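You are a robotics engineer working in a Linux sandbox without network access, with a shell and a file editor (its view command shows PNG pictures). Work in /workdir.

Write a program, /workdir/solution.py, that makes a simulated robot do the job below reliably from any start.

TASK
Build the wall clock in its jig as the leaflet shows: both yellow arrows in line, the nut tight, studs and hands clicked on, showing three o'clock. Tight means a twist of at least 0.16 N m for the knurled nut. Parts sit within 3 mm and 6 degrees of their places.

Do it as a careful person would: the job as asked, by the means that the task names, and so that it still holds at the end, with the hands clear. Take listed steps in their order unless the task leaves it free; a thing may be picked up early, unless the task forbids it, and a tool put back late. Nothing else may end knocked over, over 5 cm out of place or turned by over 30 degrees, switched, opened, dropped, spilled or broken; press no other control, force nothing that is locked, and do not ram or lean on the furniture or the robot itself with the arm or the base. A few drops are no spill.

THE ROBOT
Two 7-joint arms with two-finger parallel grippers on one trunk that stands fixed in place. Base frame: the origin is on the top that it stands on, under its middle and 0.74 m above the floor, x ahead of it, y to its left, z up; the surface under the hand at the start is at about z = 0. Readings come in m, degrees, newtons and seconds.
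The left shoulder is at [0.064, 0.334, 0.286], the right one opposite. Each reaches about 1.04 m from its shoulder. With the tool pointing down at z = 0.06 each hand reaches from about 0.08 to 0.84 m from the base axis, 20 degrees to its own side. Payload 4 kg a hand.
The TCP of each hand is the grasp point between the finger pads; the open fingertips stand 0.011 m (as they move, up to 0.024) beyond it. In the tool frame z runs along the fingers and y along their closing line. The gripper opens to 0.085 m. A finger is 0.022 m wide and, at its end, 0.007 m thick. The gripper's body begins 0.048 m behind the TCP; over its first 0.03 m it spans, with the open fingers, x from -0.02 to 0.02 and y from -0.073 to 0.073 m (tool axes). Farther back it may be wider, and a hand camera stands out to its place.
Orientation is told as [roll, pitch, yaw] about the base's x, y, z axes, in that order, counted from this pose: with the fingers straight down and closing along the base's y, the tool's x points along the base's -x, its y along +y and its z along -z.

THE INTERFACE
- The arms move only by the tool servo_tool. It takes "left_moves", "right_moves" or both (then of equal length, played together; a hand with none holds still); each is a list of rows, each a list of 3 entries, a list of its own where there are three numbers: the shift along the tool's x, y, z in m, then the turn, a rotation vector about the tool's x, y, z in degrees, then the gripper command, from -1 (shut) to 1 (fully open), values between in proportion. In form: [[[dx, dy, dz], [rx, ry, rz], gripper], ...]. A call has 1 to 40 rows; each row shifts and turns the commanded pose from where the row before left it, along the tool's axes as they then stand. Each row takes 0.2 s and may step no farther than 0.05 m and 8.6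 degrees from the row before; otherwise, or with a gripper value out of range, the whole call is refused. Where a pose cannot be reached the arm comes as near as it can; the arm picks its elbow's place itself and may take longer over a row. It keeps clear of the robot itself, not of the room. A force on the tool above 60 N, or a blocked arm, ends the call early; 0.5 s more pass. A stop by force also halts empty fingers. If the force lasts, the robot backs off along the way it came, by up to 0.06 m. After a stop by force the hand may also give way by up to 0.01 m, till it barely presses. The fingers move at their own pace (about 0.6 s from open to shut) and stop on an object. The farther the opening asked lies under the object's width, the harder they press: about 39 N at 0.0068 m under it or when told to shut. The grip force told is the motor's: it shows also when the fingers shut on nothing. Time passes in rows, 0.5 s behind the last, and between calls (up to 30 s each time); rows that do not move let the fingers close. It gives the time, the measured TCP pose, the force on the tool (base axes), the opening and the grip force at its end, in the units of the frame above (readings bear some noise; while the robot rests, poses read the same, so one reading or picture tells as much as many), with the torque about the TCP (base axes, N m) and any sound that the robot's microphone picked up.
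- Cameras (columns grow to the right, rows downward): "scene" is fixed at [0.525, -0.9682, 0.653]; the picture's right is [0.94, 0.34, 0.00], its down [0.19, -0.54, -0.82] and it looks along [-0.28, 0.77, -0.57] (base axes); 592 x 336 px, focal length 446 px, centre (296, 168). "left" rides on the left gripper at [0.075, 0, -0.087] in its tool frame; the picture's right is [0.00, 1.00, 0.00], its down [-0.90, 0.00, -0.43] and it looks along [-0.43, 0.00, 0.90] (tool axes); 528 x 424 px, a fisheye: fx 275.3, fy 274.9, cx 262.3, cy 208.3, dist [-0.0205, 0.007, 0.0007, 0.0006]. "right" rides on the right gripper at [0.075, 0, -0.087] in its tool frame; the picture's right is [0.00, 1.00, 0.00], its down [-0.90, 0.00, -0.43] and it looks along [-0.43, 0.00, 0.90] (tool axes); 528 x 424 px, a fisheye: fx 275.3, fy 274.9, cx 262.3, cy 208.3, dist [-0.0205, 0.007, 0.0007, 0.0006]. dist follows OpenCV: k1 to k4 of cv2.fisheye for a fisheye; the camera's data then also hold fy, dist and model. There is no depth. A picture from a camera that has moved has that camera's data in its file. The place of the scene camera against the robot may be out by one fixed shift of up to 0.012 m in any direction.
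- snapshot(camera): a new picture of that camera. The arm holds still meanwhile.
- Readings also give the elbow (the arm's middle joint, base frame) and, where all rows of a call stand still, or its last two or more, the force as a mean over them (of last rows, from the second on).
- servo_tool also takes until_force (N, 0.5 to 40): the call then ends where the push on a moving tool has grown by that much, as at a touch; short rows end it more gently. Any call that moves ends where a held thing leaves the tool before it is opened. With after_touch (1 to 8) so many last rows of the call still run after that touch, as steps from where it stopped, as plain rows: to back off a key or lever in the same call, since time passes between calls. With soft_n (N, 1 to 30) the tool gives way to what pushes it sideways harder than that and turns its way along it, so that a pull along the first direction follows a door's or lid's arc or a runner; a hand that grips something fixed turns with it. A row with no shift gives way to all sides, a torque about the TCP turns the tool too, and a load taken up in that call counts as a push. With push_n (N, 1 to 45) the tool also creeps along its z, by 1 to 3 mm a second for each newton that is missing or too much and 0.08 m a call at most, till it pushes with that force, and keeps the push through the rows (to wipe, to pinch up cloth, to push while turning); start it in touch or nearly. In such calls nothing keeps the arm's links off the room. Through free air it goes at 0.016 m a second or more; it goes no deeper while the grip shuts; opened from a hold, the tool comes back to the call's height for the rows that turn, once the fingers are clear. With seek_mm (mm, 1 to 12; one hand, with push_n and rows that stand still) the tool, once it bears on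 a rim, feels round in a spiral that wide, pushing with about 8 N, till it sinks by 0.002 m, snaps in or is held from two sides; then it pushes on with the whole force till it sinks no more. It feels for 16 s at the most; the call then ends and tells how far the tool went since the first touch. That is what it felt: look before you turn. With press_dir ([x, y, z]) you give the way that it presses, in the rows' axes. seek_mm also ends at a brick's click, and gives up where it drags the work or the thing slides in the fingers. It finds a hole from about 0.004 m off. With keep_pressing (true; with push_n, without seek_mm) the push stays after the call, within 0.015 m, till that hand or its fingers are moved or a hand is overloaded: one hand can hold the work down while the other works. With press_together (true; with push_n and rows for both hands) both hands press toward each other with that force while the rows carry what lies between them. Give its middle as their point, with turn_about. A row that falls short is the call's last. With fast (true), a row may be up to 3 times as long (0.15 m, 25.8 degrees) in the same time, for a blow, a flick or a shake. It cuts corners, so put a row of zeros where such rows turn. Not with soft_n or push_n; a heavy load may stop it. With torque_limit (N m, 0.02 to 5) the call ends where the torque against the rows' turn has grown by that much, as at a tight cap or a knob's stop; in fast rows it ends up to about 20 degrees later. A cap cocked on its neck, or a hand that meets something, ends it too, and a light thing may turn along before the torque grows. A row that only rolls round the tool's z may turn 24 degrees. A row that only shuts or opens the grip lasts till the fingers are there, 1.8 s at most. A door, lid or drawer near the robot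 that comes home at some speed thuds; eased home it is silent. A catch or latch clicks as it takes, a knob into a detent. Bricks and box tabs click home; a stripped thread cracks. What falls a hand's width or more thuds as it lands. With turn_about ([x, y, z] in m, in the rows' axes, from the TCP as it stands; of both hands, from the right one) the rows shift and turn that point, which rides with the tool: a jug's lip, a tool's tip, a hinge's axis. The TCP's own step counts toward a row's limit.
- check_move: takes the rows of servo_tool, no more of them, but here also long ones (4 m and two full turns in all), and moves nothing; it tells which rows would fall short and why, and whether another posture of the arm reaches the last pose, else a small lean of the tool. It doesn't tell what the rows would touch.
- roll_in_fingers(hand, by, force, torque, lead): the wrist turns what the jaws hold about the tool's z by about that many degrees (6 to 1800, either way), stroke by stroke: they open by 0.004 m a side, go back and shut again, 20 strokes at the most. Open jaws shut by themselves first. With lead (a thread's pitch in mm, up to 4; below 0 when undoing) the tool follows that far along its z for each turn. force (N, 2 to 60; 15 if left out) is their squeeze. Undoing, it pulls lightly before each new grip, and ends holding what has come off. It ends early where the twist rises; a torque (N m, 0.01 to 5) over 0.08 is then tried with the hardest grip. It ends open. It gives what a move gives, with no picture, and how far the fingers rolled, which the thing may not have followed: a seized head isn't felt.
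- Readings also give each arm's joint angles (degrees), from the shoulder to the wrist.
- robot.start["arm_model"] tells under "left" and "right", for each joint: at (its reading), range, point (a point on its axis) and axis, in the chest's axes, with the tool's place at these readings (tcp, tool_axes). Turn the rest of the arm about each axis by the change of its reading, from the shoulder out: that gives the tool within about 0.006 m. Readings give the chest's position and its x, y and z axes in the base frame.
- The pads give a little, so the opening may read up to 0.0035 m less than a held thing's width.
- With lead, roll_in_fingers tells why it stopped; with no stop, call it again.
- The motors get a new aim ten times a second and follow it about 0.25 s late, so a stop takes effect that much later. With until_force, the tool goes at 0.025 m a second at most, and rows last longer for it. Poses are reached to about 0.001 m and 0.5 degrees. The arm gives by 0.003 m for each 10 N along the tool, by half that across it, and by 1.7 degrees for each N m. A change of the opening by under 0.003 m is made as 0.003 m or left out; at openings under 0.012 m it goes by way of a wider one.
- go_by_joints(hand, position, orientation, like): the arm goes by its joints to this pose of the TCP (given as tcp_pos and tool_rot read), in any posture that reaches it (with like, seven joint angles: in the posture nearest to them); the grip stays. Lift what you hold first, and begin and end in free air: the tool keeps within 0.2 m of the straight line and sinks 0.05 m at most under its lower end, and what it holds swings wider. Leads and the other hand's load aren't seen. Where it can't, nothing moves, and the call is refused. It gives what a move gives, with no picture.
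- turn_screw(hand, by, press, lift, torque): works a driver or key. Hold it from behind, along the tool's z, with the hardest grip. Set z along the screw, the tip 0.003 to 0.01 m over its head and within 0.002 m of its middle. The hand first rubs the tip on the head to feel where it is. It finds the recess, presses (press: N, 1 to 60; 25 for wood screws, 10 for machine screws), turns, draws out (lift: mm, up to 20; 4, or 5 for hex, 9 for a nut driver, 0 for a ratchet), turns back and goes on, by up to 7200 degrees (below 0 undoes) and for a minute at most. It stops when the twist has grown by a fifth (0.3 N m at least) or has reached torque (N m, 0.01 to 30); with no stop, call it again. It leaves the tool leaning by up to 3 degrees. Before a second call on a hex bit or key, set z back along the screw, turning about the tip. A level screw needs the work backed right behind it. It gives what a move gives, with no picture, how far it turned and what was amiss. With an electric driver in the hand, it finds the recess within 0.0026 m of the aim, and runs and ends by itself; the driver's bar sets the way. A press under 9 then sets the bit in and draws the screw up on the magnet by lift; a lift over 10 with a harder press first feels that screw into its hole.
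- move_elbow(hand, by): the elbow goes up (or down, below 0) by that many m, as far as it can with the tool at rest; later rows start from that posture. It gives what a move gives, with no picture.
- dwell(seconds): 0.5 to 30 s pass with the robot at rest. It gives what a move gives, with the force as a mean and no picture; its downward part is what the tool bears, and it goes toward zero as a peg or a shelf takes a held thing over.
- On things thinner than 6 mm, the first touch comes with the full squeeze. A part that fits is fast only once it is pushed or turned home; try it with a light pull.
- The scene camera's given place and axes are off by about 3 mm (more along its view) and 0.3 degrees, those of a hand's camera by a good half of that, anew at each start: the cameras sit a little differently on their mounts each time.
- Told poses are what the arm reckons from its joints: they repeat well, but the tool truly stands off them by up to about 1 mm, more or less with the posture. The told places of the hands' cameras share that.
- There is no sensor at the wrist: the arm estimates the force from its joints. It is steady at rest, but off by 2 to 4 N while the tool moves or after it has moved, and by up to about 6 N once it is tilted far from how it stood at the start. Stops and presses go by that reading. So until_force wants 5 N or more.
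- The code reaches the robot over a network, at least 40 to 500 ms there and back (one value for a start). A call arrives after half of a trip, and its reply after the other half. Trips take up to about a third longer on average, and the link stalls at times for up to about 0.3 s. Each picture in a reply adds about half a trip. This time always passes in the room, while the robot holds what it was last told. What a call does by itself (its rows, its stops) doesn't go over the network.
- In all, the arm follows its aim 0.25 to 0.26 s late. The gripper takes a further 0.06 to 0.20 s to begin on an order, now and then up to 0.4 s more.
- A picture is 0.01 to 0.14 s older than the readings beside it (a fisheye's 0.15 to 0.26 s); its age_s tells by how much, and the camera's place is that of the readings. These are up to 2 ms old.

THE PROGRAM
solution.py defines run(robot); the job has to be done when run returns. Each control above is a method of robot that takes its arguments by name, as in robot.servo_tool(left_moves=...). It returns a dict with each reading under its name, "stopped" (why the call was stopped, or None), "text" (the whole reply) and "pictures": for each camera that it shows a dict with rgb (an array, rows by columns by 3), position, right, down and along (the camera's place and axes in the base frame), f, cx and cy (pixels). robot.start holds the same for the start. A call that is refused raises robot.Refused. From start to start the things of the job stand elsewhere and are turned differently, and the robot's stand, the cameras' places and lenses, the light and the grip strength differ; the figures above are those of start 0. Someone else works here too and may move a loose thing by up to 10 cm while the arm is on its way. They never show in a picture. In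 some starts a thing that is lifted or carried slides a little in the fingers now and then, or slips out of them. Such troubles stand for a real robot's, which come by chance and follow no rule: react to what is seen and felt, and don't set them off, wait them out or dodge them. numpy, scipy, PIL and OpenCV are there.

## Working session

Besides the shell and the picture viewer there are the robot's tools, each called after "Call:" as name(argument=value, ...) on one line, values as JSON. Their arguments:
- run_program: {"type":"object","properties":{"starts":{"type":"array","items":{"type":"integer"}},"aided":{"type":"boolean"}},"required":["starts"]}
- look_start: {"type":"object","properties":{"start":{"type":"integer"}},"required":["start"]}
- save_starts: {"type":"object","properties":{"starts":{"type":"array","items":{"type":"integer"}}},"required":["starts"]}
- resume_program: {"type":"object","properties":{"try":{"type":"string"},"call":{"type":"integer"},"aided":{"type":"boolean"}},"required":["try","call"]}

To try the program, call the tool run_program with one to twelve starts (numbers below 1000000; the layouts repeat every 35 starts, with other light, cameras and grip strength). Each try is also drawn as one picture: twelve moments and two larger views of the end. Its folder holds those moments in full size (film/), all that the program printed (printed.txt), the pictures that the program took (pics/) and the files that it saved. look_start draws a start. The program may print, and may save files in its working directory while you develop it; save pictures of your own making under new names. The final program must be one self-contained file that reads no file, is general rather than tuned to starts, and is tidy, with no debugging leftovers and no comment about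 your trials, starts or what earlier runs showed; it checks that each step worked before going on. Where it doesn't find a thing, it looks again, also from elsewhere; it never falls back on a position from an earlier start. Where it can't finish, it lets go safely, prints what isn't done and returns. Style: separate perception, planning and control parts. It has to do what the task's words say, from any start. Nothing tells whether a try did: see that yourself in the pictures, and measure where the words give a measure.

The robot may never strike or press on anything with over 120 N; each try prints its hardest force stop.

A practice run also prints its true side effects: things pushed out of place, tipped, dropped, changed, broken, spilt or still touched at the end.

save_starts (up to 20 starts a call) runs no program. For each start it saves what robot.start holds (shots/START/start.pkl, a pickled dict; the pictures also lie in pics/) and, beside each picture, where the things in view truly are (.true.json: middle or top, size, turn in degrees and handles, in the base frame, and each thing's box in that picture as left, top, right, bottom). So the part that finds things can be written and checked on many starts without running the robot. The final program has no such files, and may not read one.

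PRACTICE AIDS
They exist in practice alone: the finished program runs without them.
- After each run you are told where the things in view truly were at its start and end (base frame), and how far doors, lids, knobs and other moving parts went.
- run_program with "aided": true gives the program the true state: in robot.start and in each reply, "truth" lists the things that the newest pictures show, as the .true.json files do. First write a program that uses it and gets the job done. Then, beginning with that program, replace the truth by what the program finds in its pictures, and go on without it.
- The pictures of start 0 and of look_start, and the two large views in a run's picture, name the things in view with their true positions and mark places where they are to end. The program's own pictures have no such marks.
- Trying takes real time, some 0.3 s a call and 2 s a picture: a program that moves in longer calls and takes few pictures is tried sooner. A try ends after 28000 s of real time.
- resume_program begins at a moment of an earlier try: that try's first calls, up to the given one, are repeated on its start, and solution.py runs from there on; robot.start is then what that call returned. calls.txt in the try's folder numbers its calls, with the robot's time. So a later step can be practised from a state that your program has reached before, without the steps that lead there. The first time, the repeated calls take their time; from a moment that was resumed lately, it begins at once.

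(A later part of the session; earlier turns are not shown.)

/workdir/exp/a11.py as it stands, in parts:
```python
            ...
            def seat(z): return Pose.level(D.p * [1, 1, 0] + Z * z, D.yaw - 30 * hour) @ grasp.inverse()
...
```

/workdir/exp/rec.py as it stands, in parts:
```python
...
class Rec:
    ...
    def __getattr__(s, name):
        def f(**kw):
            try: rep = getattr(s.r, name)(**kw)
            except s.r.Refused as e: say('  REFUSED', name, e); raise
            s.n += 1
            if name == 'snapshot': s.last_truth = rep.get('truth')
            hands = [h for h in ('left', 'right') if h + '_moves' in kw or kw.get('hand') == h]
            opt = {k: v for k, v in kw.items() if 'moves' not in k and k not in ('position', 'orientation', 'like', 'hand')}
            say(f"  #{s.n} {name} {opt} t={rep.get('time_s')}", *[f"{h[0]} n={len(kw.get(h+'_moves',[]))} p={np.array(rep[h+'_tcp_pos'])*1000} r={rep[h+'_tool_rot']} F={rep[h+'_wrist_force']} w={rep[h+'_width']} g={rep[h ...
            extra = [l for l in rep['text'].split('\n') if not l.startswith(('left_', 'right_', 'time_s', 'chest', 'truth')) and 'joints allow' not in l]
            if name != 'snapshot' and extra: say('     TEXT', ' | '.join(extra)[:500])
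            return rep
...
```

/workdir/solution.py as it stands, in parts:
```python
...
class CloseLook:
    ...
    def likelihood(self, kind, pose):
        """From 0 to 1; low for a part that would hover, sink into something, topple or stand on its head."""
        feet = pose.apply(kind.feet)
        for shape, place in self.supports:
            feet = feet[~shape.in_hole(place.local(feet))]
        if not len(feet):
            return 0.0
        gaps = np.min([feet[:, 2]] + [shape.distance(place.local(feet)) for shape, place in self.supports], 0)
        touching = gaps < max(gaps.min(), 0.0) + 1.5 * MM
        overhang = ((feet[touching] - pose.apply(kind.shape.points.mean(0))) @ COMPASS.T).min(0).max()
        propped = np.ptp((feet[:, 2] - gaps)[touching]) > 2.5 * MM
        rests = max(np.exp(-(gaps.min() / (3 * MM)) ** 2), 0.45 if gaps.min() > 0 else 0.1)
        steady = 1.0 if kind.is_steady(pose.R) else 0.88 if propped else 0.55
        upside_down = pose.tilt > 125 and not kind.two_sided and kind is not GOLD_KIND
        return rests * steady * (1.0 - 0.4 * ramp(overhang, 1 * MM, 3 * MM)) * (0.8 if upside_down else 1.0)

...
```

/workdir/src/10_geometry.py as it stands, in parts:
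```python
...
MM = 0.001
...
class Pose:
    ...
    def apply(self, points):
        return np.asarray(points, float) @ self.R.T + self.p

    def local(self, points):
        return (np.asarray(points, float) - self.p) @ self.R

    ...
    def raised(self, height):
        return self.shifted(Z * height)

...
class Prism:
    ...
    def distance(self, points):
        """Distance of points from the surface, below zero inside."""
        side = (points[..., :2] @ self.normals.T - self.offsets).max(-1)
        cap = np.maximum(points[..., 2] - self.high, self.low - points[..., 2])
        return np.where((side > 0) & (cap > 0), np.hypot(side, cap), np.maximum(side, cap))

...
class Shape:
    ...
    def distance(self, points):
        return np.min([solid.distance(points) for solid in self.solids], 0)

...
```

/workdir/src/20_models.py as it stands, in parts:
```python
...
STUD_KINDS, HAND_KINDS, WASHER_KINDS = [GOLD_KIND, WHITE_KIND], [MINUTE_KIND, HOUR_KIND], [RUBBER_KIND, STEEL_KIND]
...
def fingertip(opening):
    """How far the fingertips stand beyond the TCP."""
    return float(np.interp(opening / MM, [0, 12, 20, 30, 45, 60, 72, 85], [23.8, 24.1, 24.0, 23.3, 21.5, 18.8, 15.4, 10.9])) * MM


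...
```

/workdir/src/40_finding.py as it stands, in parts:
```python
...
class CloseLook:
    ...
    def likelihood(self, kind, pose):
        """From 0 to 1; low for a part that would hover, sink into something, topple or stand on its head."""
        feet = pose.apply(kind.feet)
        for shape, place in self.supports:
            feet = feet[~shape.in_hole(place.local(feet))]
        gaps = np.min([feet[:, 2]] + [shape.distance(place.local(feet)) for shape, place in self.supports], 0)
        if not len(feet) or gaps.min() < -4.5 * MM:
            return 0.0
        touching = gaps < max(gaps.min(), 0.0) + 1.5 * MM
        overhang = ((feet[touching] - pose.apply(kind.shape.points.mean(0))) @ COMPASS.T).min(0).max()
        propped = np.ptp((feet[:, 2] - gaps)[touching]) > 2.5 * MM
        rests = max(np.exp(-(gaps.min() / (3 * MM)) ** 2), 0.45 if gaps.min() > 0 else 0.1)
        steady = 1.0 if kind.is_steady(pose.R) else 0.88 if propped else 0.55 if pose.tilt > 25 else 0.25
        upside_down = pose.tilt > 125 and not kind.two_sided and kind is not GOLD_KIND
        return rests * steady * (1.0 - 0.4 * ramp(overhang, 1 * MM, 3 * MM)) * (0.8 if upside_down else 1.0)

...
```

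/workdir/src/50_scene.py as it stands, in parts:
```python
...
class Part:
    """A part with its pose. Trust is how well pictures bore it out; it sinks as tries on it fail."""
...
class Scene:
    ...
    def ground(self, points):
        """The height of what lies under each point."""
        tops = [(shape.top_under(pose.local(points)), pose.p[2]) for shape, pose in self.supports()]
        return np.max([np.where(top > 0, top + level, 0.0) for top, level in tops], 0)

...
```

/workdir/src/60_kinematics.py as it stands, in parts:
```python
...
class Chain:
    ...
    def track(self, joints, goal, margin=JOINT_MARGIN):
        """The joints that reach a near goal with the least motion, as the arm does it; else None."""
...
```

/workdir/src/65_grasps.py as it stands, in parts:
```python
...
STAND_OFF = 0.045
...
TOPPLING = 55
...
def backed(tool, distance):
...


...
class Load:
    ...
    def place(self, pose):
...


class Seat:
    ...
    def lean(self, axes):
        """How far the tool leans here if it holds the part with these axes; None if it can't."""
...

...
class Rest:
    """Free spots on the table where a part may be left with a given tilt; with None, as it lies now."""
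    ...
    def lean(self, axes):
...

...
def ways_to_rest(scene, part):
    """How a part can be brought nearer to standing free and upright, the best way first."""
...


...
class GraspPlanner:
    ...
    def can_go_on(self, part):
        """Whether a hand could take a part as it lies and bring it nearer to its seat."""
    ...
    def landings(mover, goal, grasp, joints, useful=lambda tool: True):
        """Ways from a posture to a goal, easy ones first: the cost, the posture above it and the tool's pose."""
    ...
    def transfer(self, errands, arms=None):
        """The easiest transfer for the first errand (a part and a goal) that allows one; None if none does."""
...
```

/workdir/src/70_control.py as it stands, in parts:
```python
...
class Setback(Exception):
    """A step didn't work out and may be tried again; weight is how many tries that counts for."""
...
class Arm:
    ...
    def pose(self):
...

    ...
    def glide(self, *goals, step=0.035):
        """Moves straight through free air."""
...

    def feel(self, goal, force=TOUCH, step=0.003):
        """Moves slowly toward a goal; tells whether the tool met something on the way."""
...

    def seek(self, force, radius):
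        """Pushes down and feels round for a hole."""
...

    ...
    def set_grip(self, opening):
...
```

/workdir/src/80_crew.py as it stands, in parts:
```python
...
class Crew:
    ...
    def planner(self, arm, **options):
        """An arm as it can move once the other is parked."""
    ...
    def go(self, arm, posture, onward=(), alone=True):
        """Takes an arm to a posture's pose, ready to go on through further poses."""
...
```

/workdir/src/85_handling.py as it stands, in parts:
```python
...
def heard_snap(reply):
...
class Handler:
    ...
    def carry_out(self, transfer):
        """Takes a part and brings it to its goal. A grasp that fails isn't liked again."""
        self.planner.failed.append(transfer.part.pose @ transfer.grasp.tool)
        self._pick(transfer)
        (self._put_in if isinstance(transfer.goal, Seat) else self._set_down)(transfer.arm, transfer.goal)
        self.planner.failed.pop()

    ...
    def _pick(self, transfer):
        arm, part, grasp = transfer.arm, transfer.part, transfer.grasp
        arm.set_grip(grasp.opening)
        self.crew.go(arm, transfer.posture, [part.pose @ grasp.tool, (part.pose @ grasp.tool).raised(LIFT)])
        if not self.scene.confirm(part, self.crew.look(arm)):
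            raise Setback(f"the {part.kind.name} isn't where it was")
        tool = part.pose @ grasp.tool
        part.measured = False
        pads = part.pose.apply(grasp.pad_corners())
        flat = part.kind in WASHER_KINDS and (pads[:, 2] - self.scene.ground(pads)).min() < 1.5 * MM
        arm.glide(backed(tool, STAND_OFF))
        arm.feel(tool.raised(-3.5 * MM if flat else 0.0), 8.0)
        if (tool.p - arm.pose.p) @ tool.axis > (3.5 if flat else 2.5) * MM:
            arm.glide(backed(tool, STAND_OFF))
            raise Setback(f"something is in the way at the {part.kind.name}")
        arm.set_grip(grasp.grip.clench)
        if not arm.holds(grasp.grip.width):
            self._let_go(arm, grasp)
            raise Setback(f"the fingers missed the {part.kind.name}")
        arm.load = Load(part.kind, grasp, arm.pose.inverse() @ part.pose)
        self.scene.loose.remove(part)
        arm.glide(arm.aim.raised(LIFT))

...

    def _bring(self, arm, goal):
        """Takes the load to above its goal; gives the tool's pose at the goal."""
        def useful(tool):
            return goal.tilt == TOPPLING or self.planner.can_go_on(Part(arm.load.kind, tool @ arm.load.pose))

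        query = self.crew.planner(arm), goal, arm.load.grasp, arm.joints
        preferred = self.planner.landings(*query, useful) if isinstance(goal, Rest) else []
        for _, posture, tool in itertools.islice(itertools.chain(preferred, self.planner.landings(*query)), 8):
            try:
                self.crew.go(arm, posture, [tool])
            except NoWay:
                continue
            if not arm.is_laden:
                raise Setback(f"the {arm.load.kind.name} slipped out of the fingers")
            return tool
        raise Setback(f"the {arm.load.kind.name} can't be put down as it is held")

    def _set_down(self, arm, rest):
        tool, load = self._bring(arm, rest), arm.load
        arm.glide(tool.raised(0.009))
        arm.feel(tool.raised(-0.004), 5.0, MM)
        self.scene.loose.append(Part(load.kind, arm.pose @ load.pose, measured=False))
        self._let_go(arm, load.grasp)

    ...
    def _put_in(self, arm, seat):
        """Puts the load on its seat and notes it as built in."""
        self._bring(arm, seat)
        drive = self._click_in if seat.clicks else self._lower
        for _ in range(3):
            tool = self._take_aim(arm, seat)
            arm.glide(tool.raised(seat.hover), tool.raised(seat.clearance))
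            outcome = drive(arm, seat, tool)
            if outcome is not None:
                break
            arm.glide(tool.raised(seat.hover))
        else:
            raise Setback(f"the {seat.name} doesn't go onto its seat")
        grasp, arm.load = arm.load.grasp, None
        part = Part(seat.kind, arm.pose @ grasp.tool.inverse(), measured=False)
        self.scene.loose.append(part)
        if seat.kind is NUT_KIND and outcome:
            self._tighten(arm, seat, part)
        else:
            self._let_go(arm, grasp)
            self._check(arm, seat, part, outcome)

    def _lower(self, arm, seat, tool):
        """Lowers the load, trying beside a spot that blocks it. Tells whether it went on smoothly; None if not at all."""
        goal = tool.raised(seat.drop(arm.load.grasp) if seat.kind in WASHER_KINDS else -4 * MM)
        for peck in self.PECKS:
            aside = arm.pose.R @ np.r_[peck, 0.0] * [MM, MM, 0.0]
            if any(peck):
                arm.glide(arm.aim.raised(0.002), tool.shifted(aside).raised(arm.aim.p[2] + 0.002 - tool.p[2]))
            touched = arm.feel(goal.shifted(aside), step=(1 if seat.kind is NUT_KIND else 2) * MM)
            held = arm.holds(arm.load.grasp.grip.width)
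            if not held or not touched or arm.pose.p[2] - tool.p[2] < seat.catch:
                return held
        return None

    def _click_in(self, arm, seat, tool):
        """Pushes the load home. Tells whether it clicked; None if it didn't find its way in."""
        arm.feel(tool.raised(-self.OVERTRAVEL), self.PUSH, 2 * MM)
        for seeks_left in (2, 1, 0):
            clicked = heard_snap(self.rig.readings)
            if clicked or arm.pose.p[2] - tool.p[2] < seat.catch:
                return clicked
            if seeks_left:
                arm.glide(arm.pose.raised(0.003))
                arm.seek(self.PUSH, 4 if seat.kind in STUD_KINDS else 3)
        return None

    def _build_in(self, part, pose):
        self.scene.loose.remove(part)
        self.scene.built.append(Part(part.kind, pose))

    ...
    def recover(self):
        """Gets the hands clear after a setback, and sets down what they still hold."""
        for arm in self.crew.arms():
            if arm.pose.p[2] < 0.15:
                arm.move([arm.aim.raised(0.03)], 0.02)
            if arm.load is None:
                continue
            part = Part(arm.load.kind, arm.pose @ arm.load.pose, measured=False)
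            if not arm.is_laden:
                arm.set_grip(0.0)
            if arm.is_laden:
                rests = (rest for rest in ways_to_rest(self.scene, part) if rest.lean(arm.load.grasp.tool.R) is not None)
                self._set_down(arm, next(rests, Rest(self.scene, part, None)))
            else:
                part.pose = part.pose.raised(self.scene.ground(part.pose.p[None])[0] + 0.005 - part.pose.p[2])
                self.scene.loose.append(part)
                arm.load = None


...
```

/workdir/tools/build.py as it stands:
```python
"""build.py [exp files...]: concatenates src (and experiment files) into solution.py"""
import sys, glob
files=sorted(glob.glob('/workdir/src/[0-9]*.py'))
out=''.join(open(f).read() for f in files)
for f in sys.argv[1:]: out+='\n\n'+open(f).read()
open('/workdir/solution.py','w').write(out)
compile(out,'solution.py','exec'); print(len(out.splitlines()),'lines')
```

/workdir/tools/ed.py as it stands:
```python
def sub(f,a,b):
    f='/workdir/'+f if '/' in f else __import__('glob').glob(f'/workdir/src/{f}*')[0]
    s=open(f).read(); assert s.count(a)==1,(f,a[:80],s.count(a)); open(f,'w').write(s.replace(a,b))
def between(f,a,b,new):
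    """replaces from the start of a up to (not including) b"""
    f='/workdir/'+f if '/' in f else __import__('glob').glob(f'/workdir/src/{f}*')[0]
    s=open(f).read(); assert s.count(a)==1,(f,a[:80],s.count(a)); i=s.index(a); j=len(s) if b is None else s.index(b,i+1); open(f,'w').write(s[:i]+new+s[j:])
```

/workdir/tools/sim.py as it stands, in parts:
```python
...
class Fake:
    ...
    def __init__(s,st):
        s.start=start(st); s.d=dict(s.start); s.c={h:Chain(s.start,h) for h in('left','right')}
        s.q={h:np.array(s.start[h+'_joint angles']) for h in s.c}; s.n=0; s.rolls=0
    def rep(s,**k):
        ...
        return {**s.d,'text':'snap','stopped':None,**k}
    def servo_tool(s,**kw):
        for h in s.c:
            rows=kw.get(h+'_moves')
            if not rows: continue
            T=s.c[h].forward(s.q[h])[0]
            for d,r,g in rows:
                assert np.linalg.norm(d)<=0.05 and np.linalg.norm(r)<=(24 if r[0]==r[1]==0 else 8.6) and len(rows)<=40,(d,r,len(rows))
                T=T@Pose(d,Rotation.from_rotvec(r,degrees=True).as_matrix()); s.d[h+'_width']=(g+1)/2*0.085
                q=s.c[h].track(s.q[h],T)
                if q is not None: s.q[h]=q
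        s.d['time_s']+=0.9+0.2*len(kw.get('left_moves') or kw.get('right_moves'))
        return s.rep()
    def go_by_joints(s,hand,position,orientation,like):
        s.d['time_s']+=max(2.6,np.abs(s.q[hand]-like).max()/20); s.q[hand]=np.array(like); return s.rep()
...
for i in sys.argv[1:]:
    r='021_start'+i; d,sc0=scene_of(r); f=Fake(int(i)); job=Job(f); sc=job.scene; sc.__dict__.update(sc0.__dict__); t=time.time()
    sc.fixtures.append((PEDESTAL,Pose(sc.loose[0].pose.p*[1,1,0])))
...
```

```bash
cd /workdir && cat > /tmp/e.py <<'E'
exec(open('/workdir/tools/ed.py').read())
sub('40','''        gaps = np.min([feet[:, 2]] + [shape.distance(place.local(feet)) for shape, place in self.supports], 0)
        if not len(feet) or gaps.min() < -4.5 * MM:
            return 0.0
''','''        if not len(feet):
            return 0.0
        gaps = np.min([feet[:, 2]] + [shape.distance(place.local(feet)) for shape, place in self.supports], 0)
''')
sub('40','0.45 if gaps.min() > 0 else 0.1)','0.45 if gaps.min() > 0 else 0.1) * (gaps.min() > -4.5 * MM)')
between('85','''        flat = part.kind in WASHER_KINDS''','''        arm.set_grip(grasp.grip.clench)''','''        grounded = (pads[:, 2] - self.scene.ground(pads)).min() < 1.5 * MM
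        arm.glide(backed(tool, STAND_OFF))
        arm.feel(tool.raised(1.5 * MM * grounded), 8.0)
        if (tool.p - arm.pose.p) @ tool.axis > (2.5 + 1.5 * grounded) * MM:
            arm.glide(backed(tool, STAND_OFF))
            raise Setback(f"something is in the way at the {part.kind.name}")
        if grounded:
            arm.feel(tool.raised(-3.5 * MM), step=MM)
''')
sub('85','''        (self._put_in if isinstance(transfer.goal, Seat) else self._set_down)(transfer.arm, transfer.goal)
''','''        if isinstance(transfer.goal, Seat):
            self._put_in(transfer.arm, transfer.goal)
        else:
            self._set_down(transfer.arm, [transfer.goal])
''')
between('85','    def _bring(self, arm, goal):','        arm.glide(tool.raised(0.009))','''    def _landings(self, arm, goal):
        """A few ways to a goal with the load; of rests, first those from which it can be taken further."""
        def useful(tool):
            return goal.tilt == TOPPLING or self.planner.can_go_on(Part(arm.load.kind, tool @ arm.load.pose))

        query = self.crew.planner(arm), goal, arm.load.grasp, arm.joints
        preferred = self.planner.landings(*query, useful) if isinstance(goal, Rest) else []
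        return itertools.islice(itertools.chain(preferred, self.planner.landings(*query)), 8)

    def _bring(self, arm, goals):
        """Takes the load to above the first goal that can be reached; gives the tool's pose at that goal."""
        for _, posture, tool in (landing for goal in goals for landing in self._landings(arm, goal)):
            try:
                self.crew.go(arm, posture, [tool])
            except NoWay:
                continue
            if not arm.is_laden:
                raise Setback(f"the {arm.load.kind.name} slipped out of the fingers")
            return tool
        raise Setback(f"the {arm.load.kind.name} can't be put down as it is held")

    def _set_down(self, arm, rests):
        tool, load = self._bring(arm, rests), arm.load
''')
sub('85','self._bring(arm, seat)','self._bring(arm, [seat])')
sub('85','''                rests = (rest for rest in ways_to_rest(self.scene, part) if rest.lean(arm.load.grasp.tool.R) is not None)
                self._set_down(arm, next(rests, Rest(self.scene, part, None)))
''','''                self._set_down(arm, [rest for rest in ways_to_rest(self.scene, part)
                                     if rest.tilt is None or rest.lean(arm.load.grasp.tool.R) is not None])
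''')
between('85','''        for seeks_left in (2, 1, 0):''','''    def _build_in(''','''        for _ in range(2):
            if heard_snap(self.rig.readings) or not arm.is_laden:
                break
            arm.glide(arm.pose.raised(0.003))
            arm.seek(self.PUSH, 4 if seat.kind in STUD_KINDS else 3)
        clicked = heard_snap(self.rig.readings)
        return clicked if clicked or arm.pose.p[2] - tool.p[2] < seat.catch else None

''')
sub('85','''            if not held or not touched or arm.pose.p[2] - tool.p[2] < seat.catch:
                return held
''','''            height = arm.pose.p[2] - tool.p[2]
            if not held or not touched or height < seat.catch:
                return held and height < seat.catch
''')
E
python3 /tmp/e.py && sed -n 1,272p src/10_geometry.py | grep -n 'def \|^class ' 
```

```text
31:def unit(v):
36:def apart(a, b):
41:def wrap(degrees):
45:def heading(v):
49:def direction(degrees):
53:def angle_between(a, b):
57:def turn(axis, degrees):
61:def turn_vector(rotation):
66:def shortest_turn(a, b):
74:def orthonormal(matrix):
79:class Pose:
82:    def __init__(self, p=(0.0, 0.0, 0.0), R=None):
87:    def level(p, yaw):
90:    def __matmul__(self, other):
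93:    def inverse(self):
96:    def apply(self, points):
99:    def local(self, points):
102:    def shifted(self, offset):
105:    def raised(self, height):
108:    def turned(self, rotation, about=None):
112:    def nudged(self, move):
116:    def toward(self, other, share):
121:    def gap(self, other):
127:    def axis(self):
131:    def yaw(self):
135:    def tilt(self):
139:class Prism:
142:    def __init__(self, corners, low, high, tone=None):
151:    def vertices(self):
154:    def distance(self, points):
160:    def skin(self, spacing):
167:    def crossing(self, eye, points, grow=0.0):
175:def box(x, y, z, tone=None):
179:def circle(radius, centre=(0.0, 0.0), sides=24):
184:def cylinder(radius, z, centre=(0.0, 0.0), tone=None, sides=24):
188:def spaced_along(starts, ends, spacing):
196:class Shape:
202:    def __init__(self, solids, marks=(), holes=(), spacing=1.5, creases=None):
208:        def add(starts, ends, first, second, owner):
230:    def vertices(self):
233:    def distance(self, points):
236:    def in_hole(self, points):
239:    def top_under(self, points):
247:    def hides(self, eye, points, grow=0.0):
254:    def outline(self, pose, eye):
```

```bash
cd /workdir && nproc && sed -i 's/^TIME_CAP = .*/TIME_CAP = 2900/' exp/dev.py && sed -i "s/say('  REFUSED', name, e)/say('  REFUSED', name, e, {k: np.round(v, 3).tolist() for k, v in kw.items() if k in ('position', 'orientation', 'like')})/" exp/rec.py && export OMP_NUM_THREADS=1 && (timeout 400 python3 tools/sim.py 1 7 > /tmp/s1.txt 2>&1 & timeout 400 python3 tools/sim.py 9 12 > /tmp/s2.txt 2>&1 & wait); cat /tmp/s1.txt /tmp/s2.txt; python3 tools/build.py exp/rec.py exp/dev.py && python3 tools/smoke.py 2>&1 | tail -5
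```

```text
2
Setback: the knurled nut has slid in the fingers.
Setback: the knurled nut has slid in the fingers.
Setback: the knurled nut has slid in the fingers.
Setback: the knurled nut has slid in the fingers.
Setback: the knurled nut has slid in the fingers.
Setback: the knurled nut has slid in the fingers.
Setback: the knurled nut has slid in the fingers.
Setback: the knurled nut has slid in the fingers.
Setback: the knurled nut has slid in the fingers.
Setback: the knurled nut has slid in the fingers.
Setback: the knurled nut has slid in the fingers.
Setback: the knurled nut has slid in the fingers.
Setback: the knurled nut has slid in the fingers.
Setback: the knurled nut has slid in the fingers.
Setback: the knurled nut has slid in the fingers.
Setback: the knurled nut has slid in the fingers.
giving up too many tries
1 todo ['knurled nut', 'stud at 12', 'stud at 3', 'stud at 6', 'stud at 1', 'stud at 2', 'stud at 4', 'stud at 5', 'stud at 7', 'stud at 8', 'stud at 10', 'hour hand', 'minute hand'] sim 830 s, calls 472, cpu 27
Setback: the knurled nut has slid in the fingers.
Setback: the knurled nut has slid in the fingers.
Setback: the knurled nut has slid in the fingers.
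Setback: the knurled nut has slid in the fingers.
Setback: the knurled nut has slid in the fingers.
Setback: the knurled nut has slid in the fingers.
Setback: the knurled nut has slid in the fingers.
Setback: the knurled nut has slid in the fingers.
Setback: the knurled nut has slid in the fingers.
Setback: the knurled nut has slid in the fingers.
Setback: the knurled nut has slid in the fingers.
Setback: the knurled nut has slid in the fingers.
Setback: the knurled nut has slid in the fingers.
Setback: the knurled nut has slid in the fingers.
Setback: the knurled nut has slid in the fingers.
Setback: the knurled nut has slid in the fingers.
giving up too many tries
7 todo ['knurled nut', 'stud at 12', 'stud at 3', 'stud at 6', 'stud at 1', 'stud at 2', 'stud at 4', 'stud at 5', 'stud at 7', 'stud at 8', 'hour hand', 'minute hand'] sim 826 s, calls 474, cpu 27
Setback: the knurled nut has slid in the fingers.
Setback: the knurled nut has slid in the fingers.
Setback: the knurled nut has slid in the fingers.
Setback: the knurled nut has slid in the fingers.
Setback: the knurled nut has slid in the fingers.
Setback: the knurled nut has slid in the fingers.
Setback: the knurled nut has slid in the fingers.
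Setback: the knurled nut has slid in the fingers.
Setback: the knurled nut has slid in the fingers.
Setback: the knurled nut has slid in the fingers.
Setback: the knurled nut has slid in the fingers.
Setback: the knurled nut has slid in the fingers.
Setback: the knurled nut has slid in the fingers.
Setback: the knurled nut has slid in the fingers.
Setback: the knurled nut has slid in the fingers.
Setback: the knurled nut has slid in the fingers.
giving up too many tries
9 todo ['knurled nut', 'stud at 12', 'stud at 3', 'stud at 6', 'stud at 9', 'stud at 1', 'stud at 2', 'stud at 4', 'stud at 5', 'stud at 7', 'stud at 8', 'hour hand', 'minute hand'] sim 799 s, calls 454, cpu 29
Setback: the disc doesn't sit right yet.
Setback: the minute hand has slid in the fingers.
Setback: the minute hand has slid in the fingers.
Setback: the minute hand has slid in the fingers.
Setback: the minute hand has slid in the fingers.
Setback: the minute hand has slid in the fingers.
Setback: the minute hand has slid in the fingers.
Setback: the minute hand has slid in the fingers.
Setback: the minute hand has slid in the fingers.
Setback: the minute hand has slid in the fingers.
Setback: the minute hand has slid in the fingers.
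Setback: the minute hand has slid in the fingers.
Setback: the minute hand has slid in the fingers.
Setback: the minute hand has slid in the fingers.
Setback: the minute hand has slid in the fingers.
Setback: the minute hand has slid in the fingers.
Setback: the minute hand has slid in the fingers.
giving up too many tries
12 todo ['minute hand'] sim 1896 s, calls 954, cpu 84
2922 lines
> refit v0231 True disc@[ 0. -0. 52.] tilt 0 yaw -0.0 tr 1.00 cpu 0.0
!! Setback: the knurled nut has slid in the fingers. (call 231)
!! ABORT repeated
!! END 381.18282209989303 cpu 12.409555661 MB 110
```

```bash
cd /workdir && python3 - <<'E'
exec(open('/workdir/tools/ed.py').read())
sub('tools/sim.py',"                q=s.c[h].track(s.q[h],T)\n","                w=s.d[h+'_width']; P=T.apply([[x*.011,y*(w/2+e),fingertip(w)] for x in(-1,1) for y in(-1,1) for e in(0,.0075)]); dz=(s.ground(P)-P[:,2]).max()\n                if 0<dz<.004 and 'until_force' in kw: T=T.raised(dz)\n                q=s.c[h].track(s.q[h],T)\n")
sub('tools/sim.py',"s.n=0; s.rolls=0","s.n=0; s.rolls=0; s.ground=lambda P:0*P[:,2]")
sub('tools/sim.py',"sc.__dict__.update(sc0.__dict__);","sc.__dict__.update(sc0.__dict__); f.ground=sc.ground;")
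E
cat tools/smoke.py; export OMP_NUM_THREADS=1 && (timeout 400 python3 tools/sim.py 1 7 18 > /tmp/s1.txt 2>&1 & timeout 400 python3 tools/sim.py 9 12 23 > /tmp/s2.txt 2>&1 & wait); uniq -c /tmp/s1.txt; uniq -c /tmp/s2.txt
```

```text
import sys,os
src=open('/workdir/tools/sim.py').read()
a,b=src.split("for i in sys.argv[1:]:")
exec(a); os.makedirs('/tmp/smoke',exist_ok=True); os.chdir('/tmp/smoke'); P=print
for f in ('rec','dev'): exec(compile(open(f'/workdir/exp/{f}.py').read(),f,'exec'))
_rep=Fake.rep
Fake.rep=lambda s,**k:{**_rep(s,**k),'pictures':{h:dict(p) for h,p in s.start['pictures'].items()}}
r='021_start9'; d,sc0=scene_of(r); _i=Job.__init__
def ini(job,robot):
    _i(job,robot); sc=job.scene; sc.__dict__.update(sc0.__dict__)
    sc.loose+=[Part(KK[n],Pose(p,Rr),tr) for n,p,Rr,tr in out[r][0] if n!='disc']
    job.todo=job.todo[:6]; job.finder.find_jig=lambda:True
Job.__init__=ini; Finder._widen=lambda *a:False; Finder._comb=lambda *a:None
run(Fake(9)); P(os.popen("grep -v '^ ' log.txt | cut -c1-200 | tail -12").read())
      3 Setback: the right arm didn't get through: out of reach.
      1 Setback: the left arm didn't get through: out of reach.
      1 Setback: the right arm didn't get through: out of reach.
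      2 Setback: the left arm didn't get through: out of reach.
      1 Setback: the right arm didn't get through: out of reach.
      1 Setback: the left arm didn't get through: out of reach.
      3 Setback: the right arm didn't get through: out of reach.
      1 1 todo [] sim 1335 s, calls 669, cpu 60
      3 Setback: the right arm didn't get through: out of reach.
      3 Setback: the left arm didn't get through: out of reach.
      2 Setback: the right arm didn't get through: out of reach.
      3 Setback: the left arm didn't get through: out of reach.
      1 7 todo [] sim 1257 s, calls 620, cpu 58
      2 Setback: the right arm didn't get through: out of reach.
      2 Setback: the left arm didn't get through: out of reach.
      2 Setback: the right arm didn't get through: out of reach.
      3 Setback: the left arm didn't get through: out of reach.
      1 Setback: the white stud can't be put down as it is held.
      4 Setback: the left arm didn't get through: out of reach.
      1 18 todo [] sim 1633 s, calls 822, cpu 96
      1 Setback: the right arm didn't get through: out of reach.
      1 Setback: the left arm didn't get through: out of reach.
      4 Setback: the right arm didn't get through: out of reach.
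      1 Setback: the left arm didn't get through: out of reach.
      6 Setback: the right arm didn't get through: out of reach.
      1 9 todo [] sim 1385 s, calls 689, cpu 74
      1 Setback: the disc doesn't sit right yet.
      4 Setback: the right arm didn't get through: out of reach.
      7 Setback: the left arm didn't get through: out of reach.
      1 12 todo [] sim 1459 s, calls 727, cpu 78
      5 Setback: the left arm didn't get through: out of reach.
      1 Setback: the right arm didn't get through: out of reach.
      2 Setback: the left arm didn't get through: out of reach.
      1 Setback: the right arm didn't get through: out of reach.
      3 Setback: the left arm didn't get through: out of reach.
      1 23 todo [] sim 1392 s, calls 709, cpu 69
```

```bash
cd /workdir && python3 - <<'E'
exec(open('/workdir/tools/ed.py').read())
sub('tools/sim.py',"'until_force' in kw: T=T.raised(dz)","'until_force' in kw: T=T.raised(dz); hit='touch'")
sub('tools/sim.py',"    def servo_tool(s,**kw):\n","    def servo_tool(s,**kw):\n        hit=None\n")
sub('tools/sim.py',"        return s.rep()\n    def go_by","        return s.rep(stopped=hit)\n    def go_by")
sub('tools/sim.py',"                if q is not None: s.q[h]=q\n","                if q is not None: s.q[h]=q\n                if hit: break\n")
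E
export OMP_NUM_THREADS=1 && (V=1 timeout 400 python3 tools/sim.py 18 > /tmp/s1.txt 2>&1 & timeout 400 python3 tools/sim.py 9  > /tmp/s2.txt 2>&1 & wait); uniq -c /tmp/s1.txt; uniq -c /tmp/s2.txt;  python3 tools/smoke.py 2>&1 | tail -3
```

```text
      1   gold stud at [-96.  19.   8.] tilt 180 -> rest None left cost 2.9 slant 168 spare 6.0
      1   movement at [-184.  122.   10.] tilt 0 -> movement left cost 1.2 slant 0 spare 6.0
      1   rubber washer at [ -99. -144.   20.] tilt 0 -> rubber washer left cost 0.7 slant 0 spare 6.0
      1   steel washer at [-100. -197.   19.] tilt 0 -> steel washer right cost 0.4 slant 0 spare 6.0
      1   knurled nut at [ -82. -244.   15.] tilt 18 -> knurled nut right cost 0.9 slant 0 spare 6.0
      1   gold stud at [  35. -389.    8.] tilt 0 -> stud at 12 right cost 1.1 slant 0 spare 6.0
      1   gold stud at [ 185. -350.    8.] tilt 0 -> stud at 3 right cost 1.3 slant 0 spare 6.0
      1   gold stud at [-184.    0.    8.] tilt 180 -> rest 90 right cost 4.2 slant 135 spare 6.0
      1   gold stud at [-184.    0.    9.] tilt 90 -> rest 0 left cost 3.9 slant 59 spare 6.0
      1   gold stud at [-212.   57.    8.] tilt 0 -> stud at 6 left cost 1.4 slant 0 spare 6.0
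      1   gold stud at [-124.    0.    9.] tilt 171 -> rest 90 left cost 4.2 slant 131 spare 6.0
      1   gold stud at [-184.    0.    9.] tilt 90 -> rest 0 right cost 4.6 slant 32 spare 6.0
      1   gold stud at [-184.    0.    8.] tilt 0 -> stud at 9 left cost 1.9 slant 0 spare 6.0
      1   white stud at [ 219. -260.    6.] tilt 77 -> rest 0 right cost 6.4 slant 46 spare 6.0
      1   white stud at [ 219. -260.    8.] tilt 0 -> stud at 1 right cost 1.0 slant 0 spare 6.0
      1   white stud at [-108. -314.   10.] tilt 90 -> rest 0 left cost 10.2 slant 59 spare 1.5
      1   white stud at [-108. -314.    8.] tilt 0 -> stud at 2 right cost 1.9 slant 0 spare 6.0
      1   white stud at [-150.   46.    6.] tilt 90 -> rest 0 left cost 6.1 slant 59 spare 6.0
      1   white stud at [-150.   46.    8.] tilt 0 -> stud at 4 left cost 0.8 slant 0 spare 6.0
      1   white stud at [-91. 130.   6.] tilt 90 -> rest None left cost 0.5 slant 102 spare 6.0
      1   white stud at [-127.  113.    6.] tilt 90 -> rest 0 left cost 6.2 slant 59 spare 6.0
      1   white stud at [-127.  113.    8.] tilt 0 -> stud at 5 left cost 0.8 slant 0 spare 6.0
      1   white stud at [151. -74.   7.] tilt 98 -> rest None right cost 2.4 slant 129 spare 6.0
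      1   white stud at [ 99. 113.   7.] tilt 98 -> rest None right cost 2.0 slant 90 spare 6.0
      1   white stud at [-28. 156.   7.] tilt 98 -> rest 0 left cost 7.0 slant 40 spare 6.0
      1   white stud at [-28. 156.   8.] tilt 0 -> stud at 7 left cost 0.8 slant 0 spare 6.0
      1   white stud at [160. -18.   6.] tilt 90 -> rest None left cost 0.5 slant 78 spare 6.0
      1   white stud at [141. -71.   6.] tilt 90 -> rest 0 right cost 6.7 slant 59 spare 6.0
      1 Setback: the white stud can't be put down as it is held.
      1   white stud at [169. -99.   6.] tilt 90 -> rest 0 left cost 6.5 slant 59 spare 6.0
      1   white stud at [-28. 156.   8.] tilt 0 -> stud at 8 left cost 0.7 slant 0 spare 6.0
      1   white stud at [-139.  -41.    6.] tilt 90 -> rest None left cost 1.4 slant 90 spare 6.0
      1   white stud at [-156.    0.    6.] tilt 90 -> rest 0 right cost 6.0 slant 45 spare 6.0
      1   white stud at [-156.    0.    8.] tilt 0 -> stud at 10 left cost 1.8 slant 0 spare 6.0
      1   hour hand at [ -50. -188.   21.] tilt 21 -> hour hand left cost 1.0 slant 0 spare 6.0
      1   minute hand at [ -16. -185.   22.] tilt 0 -> minute hand left cost 1.0 slant 0 spare 6.0
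      1 18 todo [] sim 1505 s, calls 705, cpu 95
      1 Setback: the right arm didn't get through: out of reach.
      1 9 todo [] sim 1216 s, calls 558, cpu 64
!! The clock is built. (call 209)
!! END 520.6066589387249 cpu 10.725519443 MB 110
```

```bash
cd /workdir && python3 tools/build.py exp/rec.py exp/dev.py
```

```text
2922 lines
```

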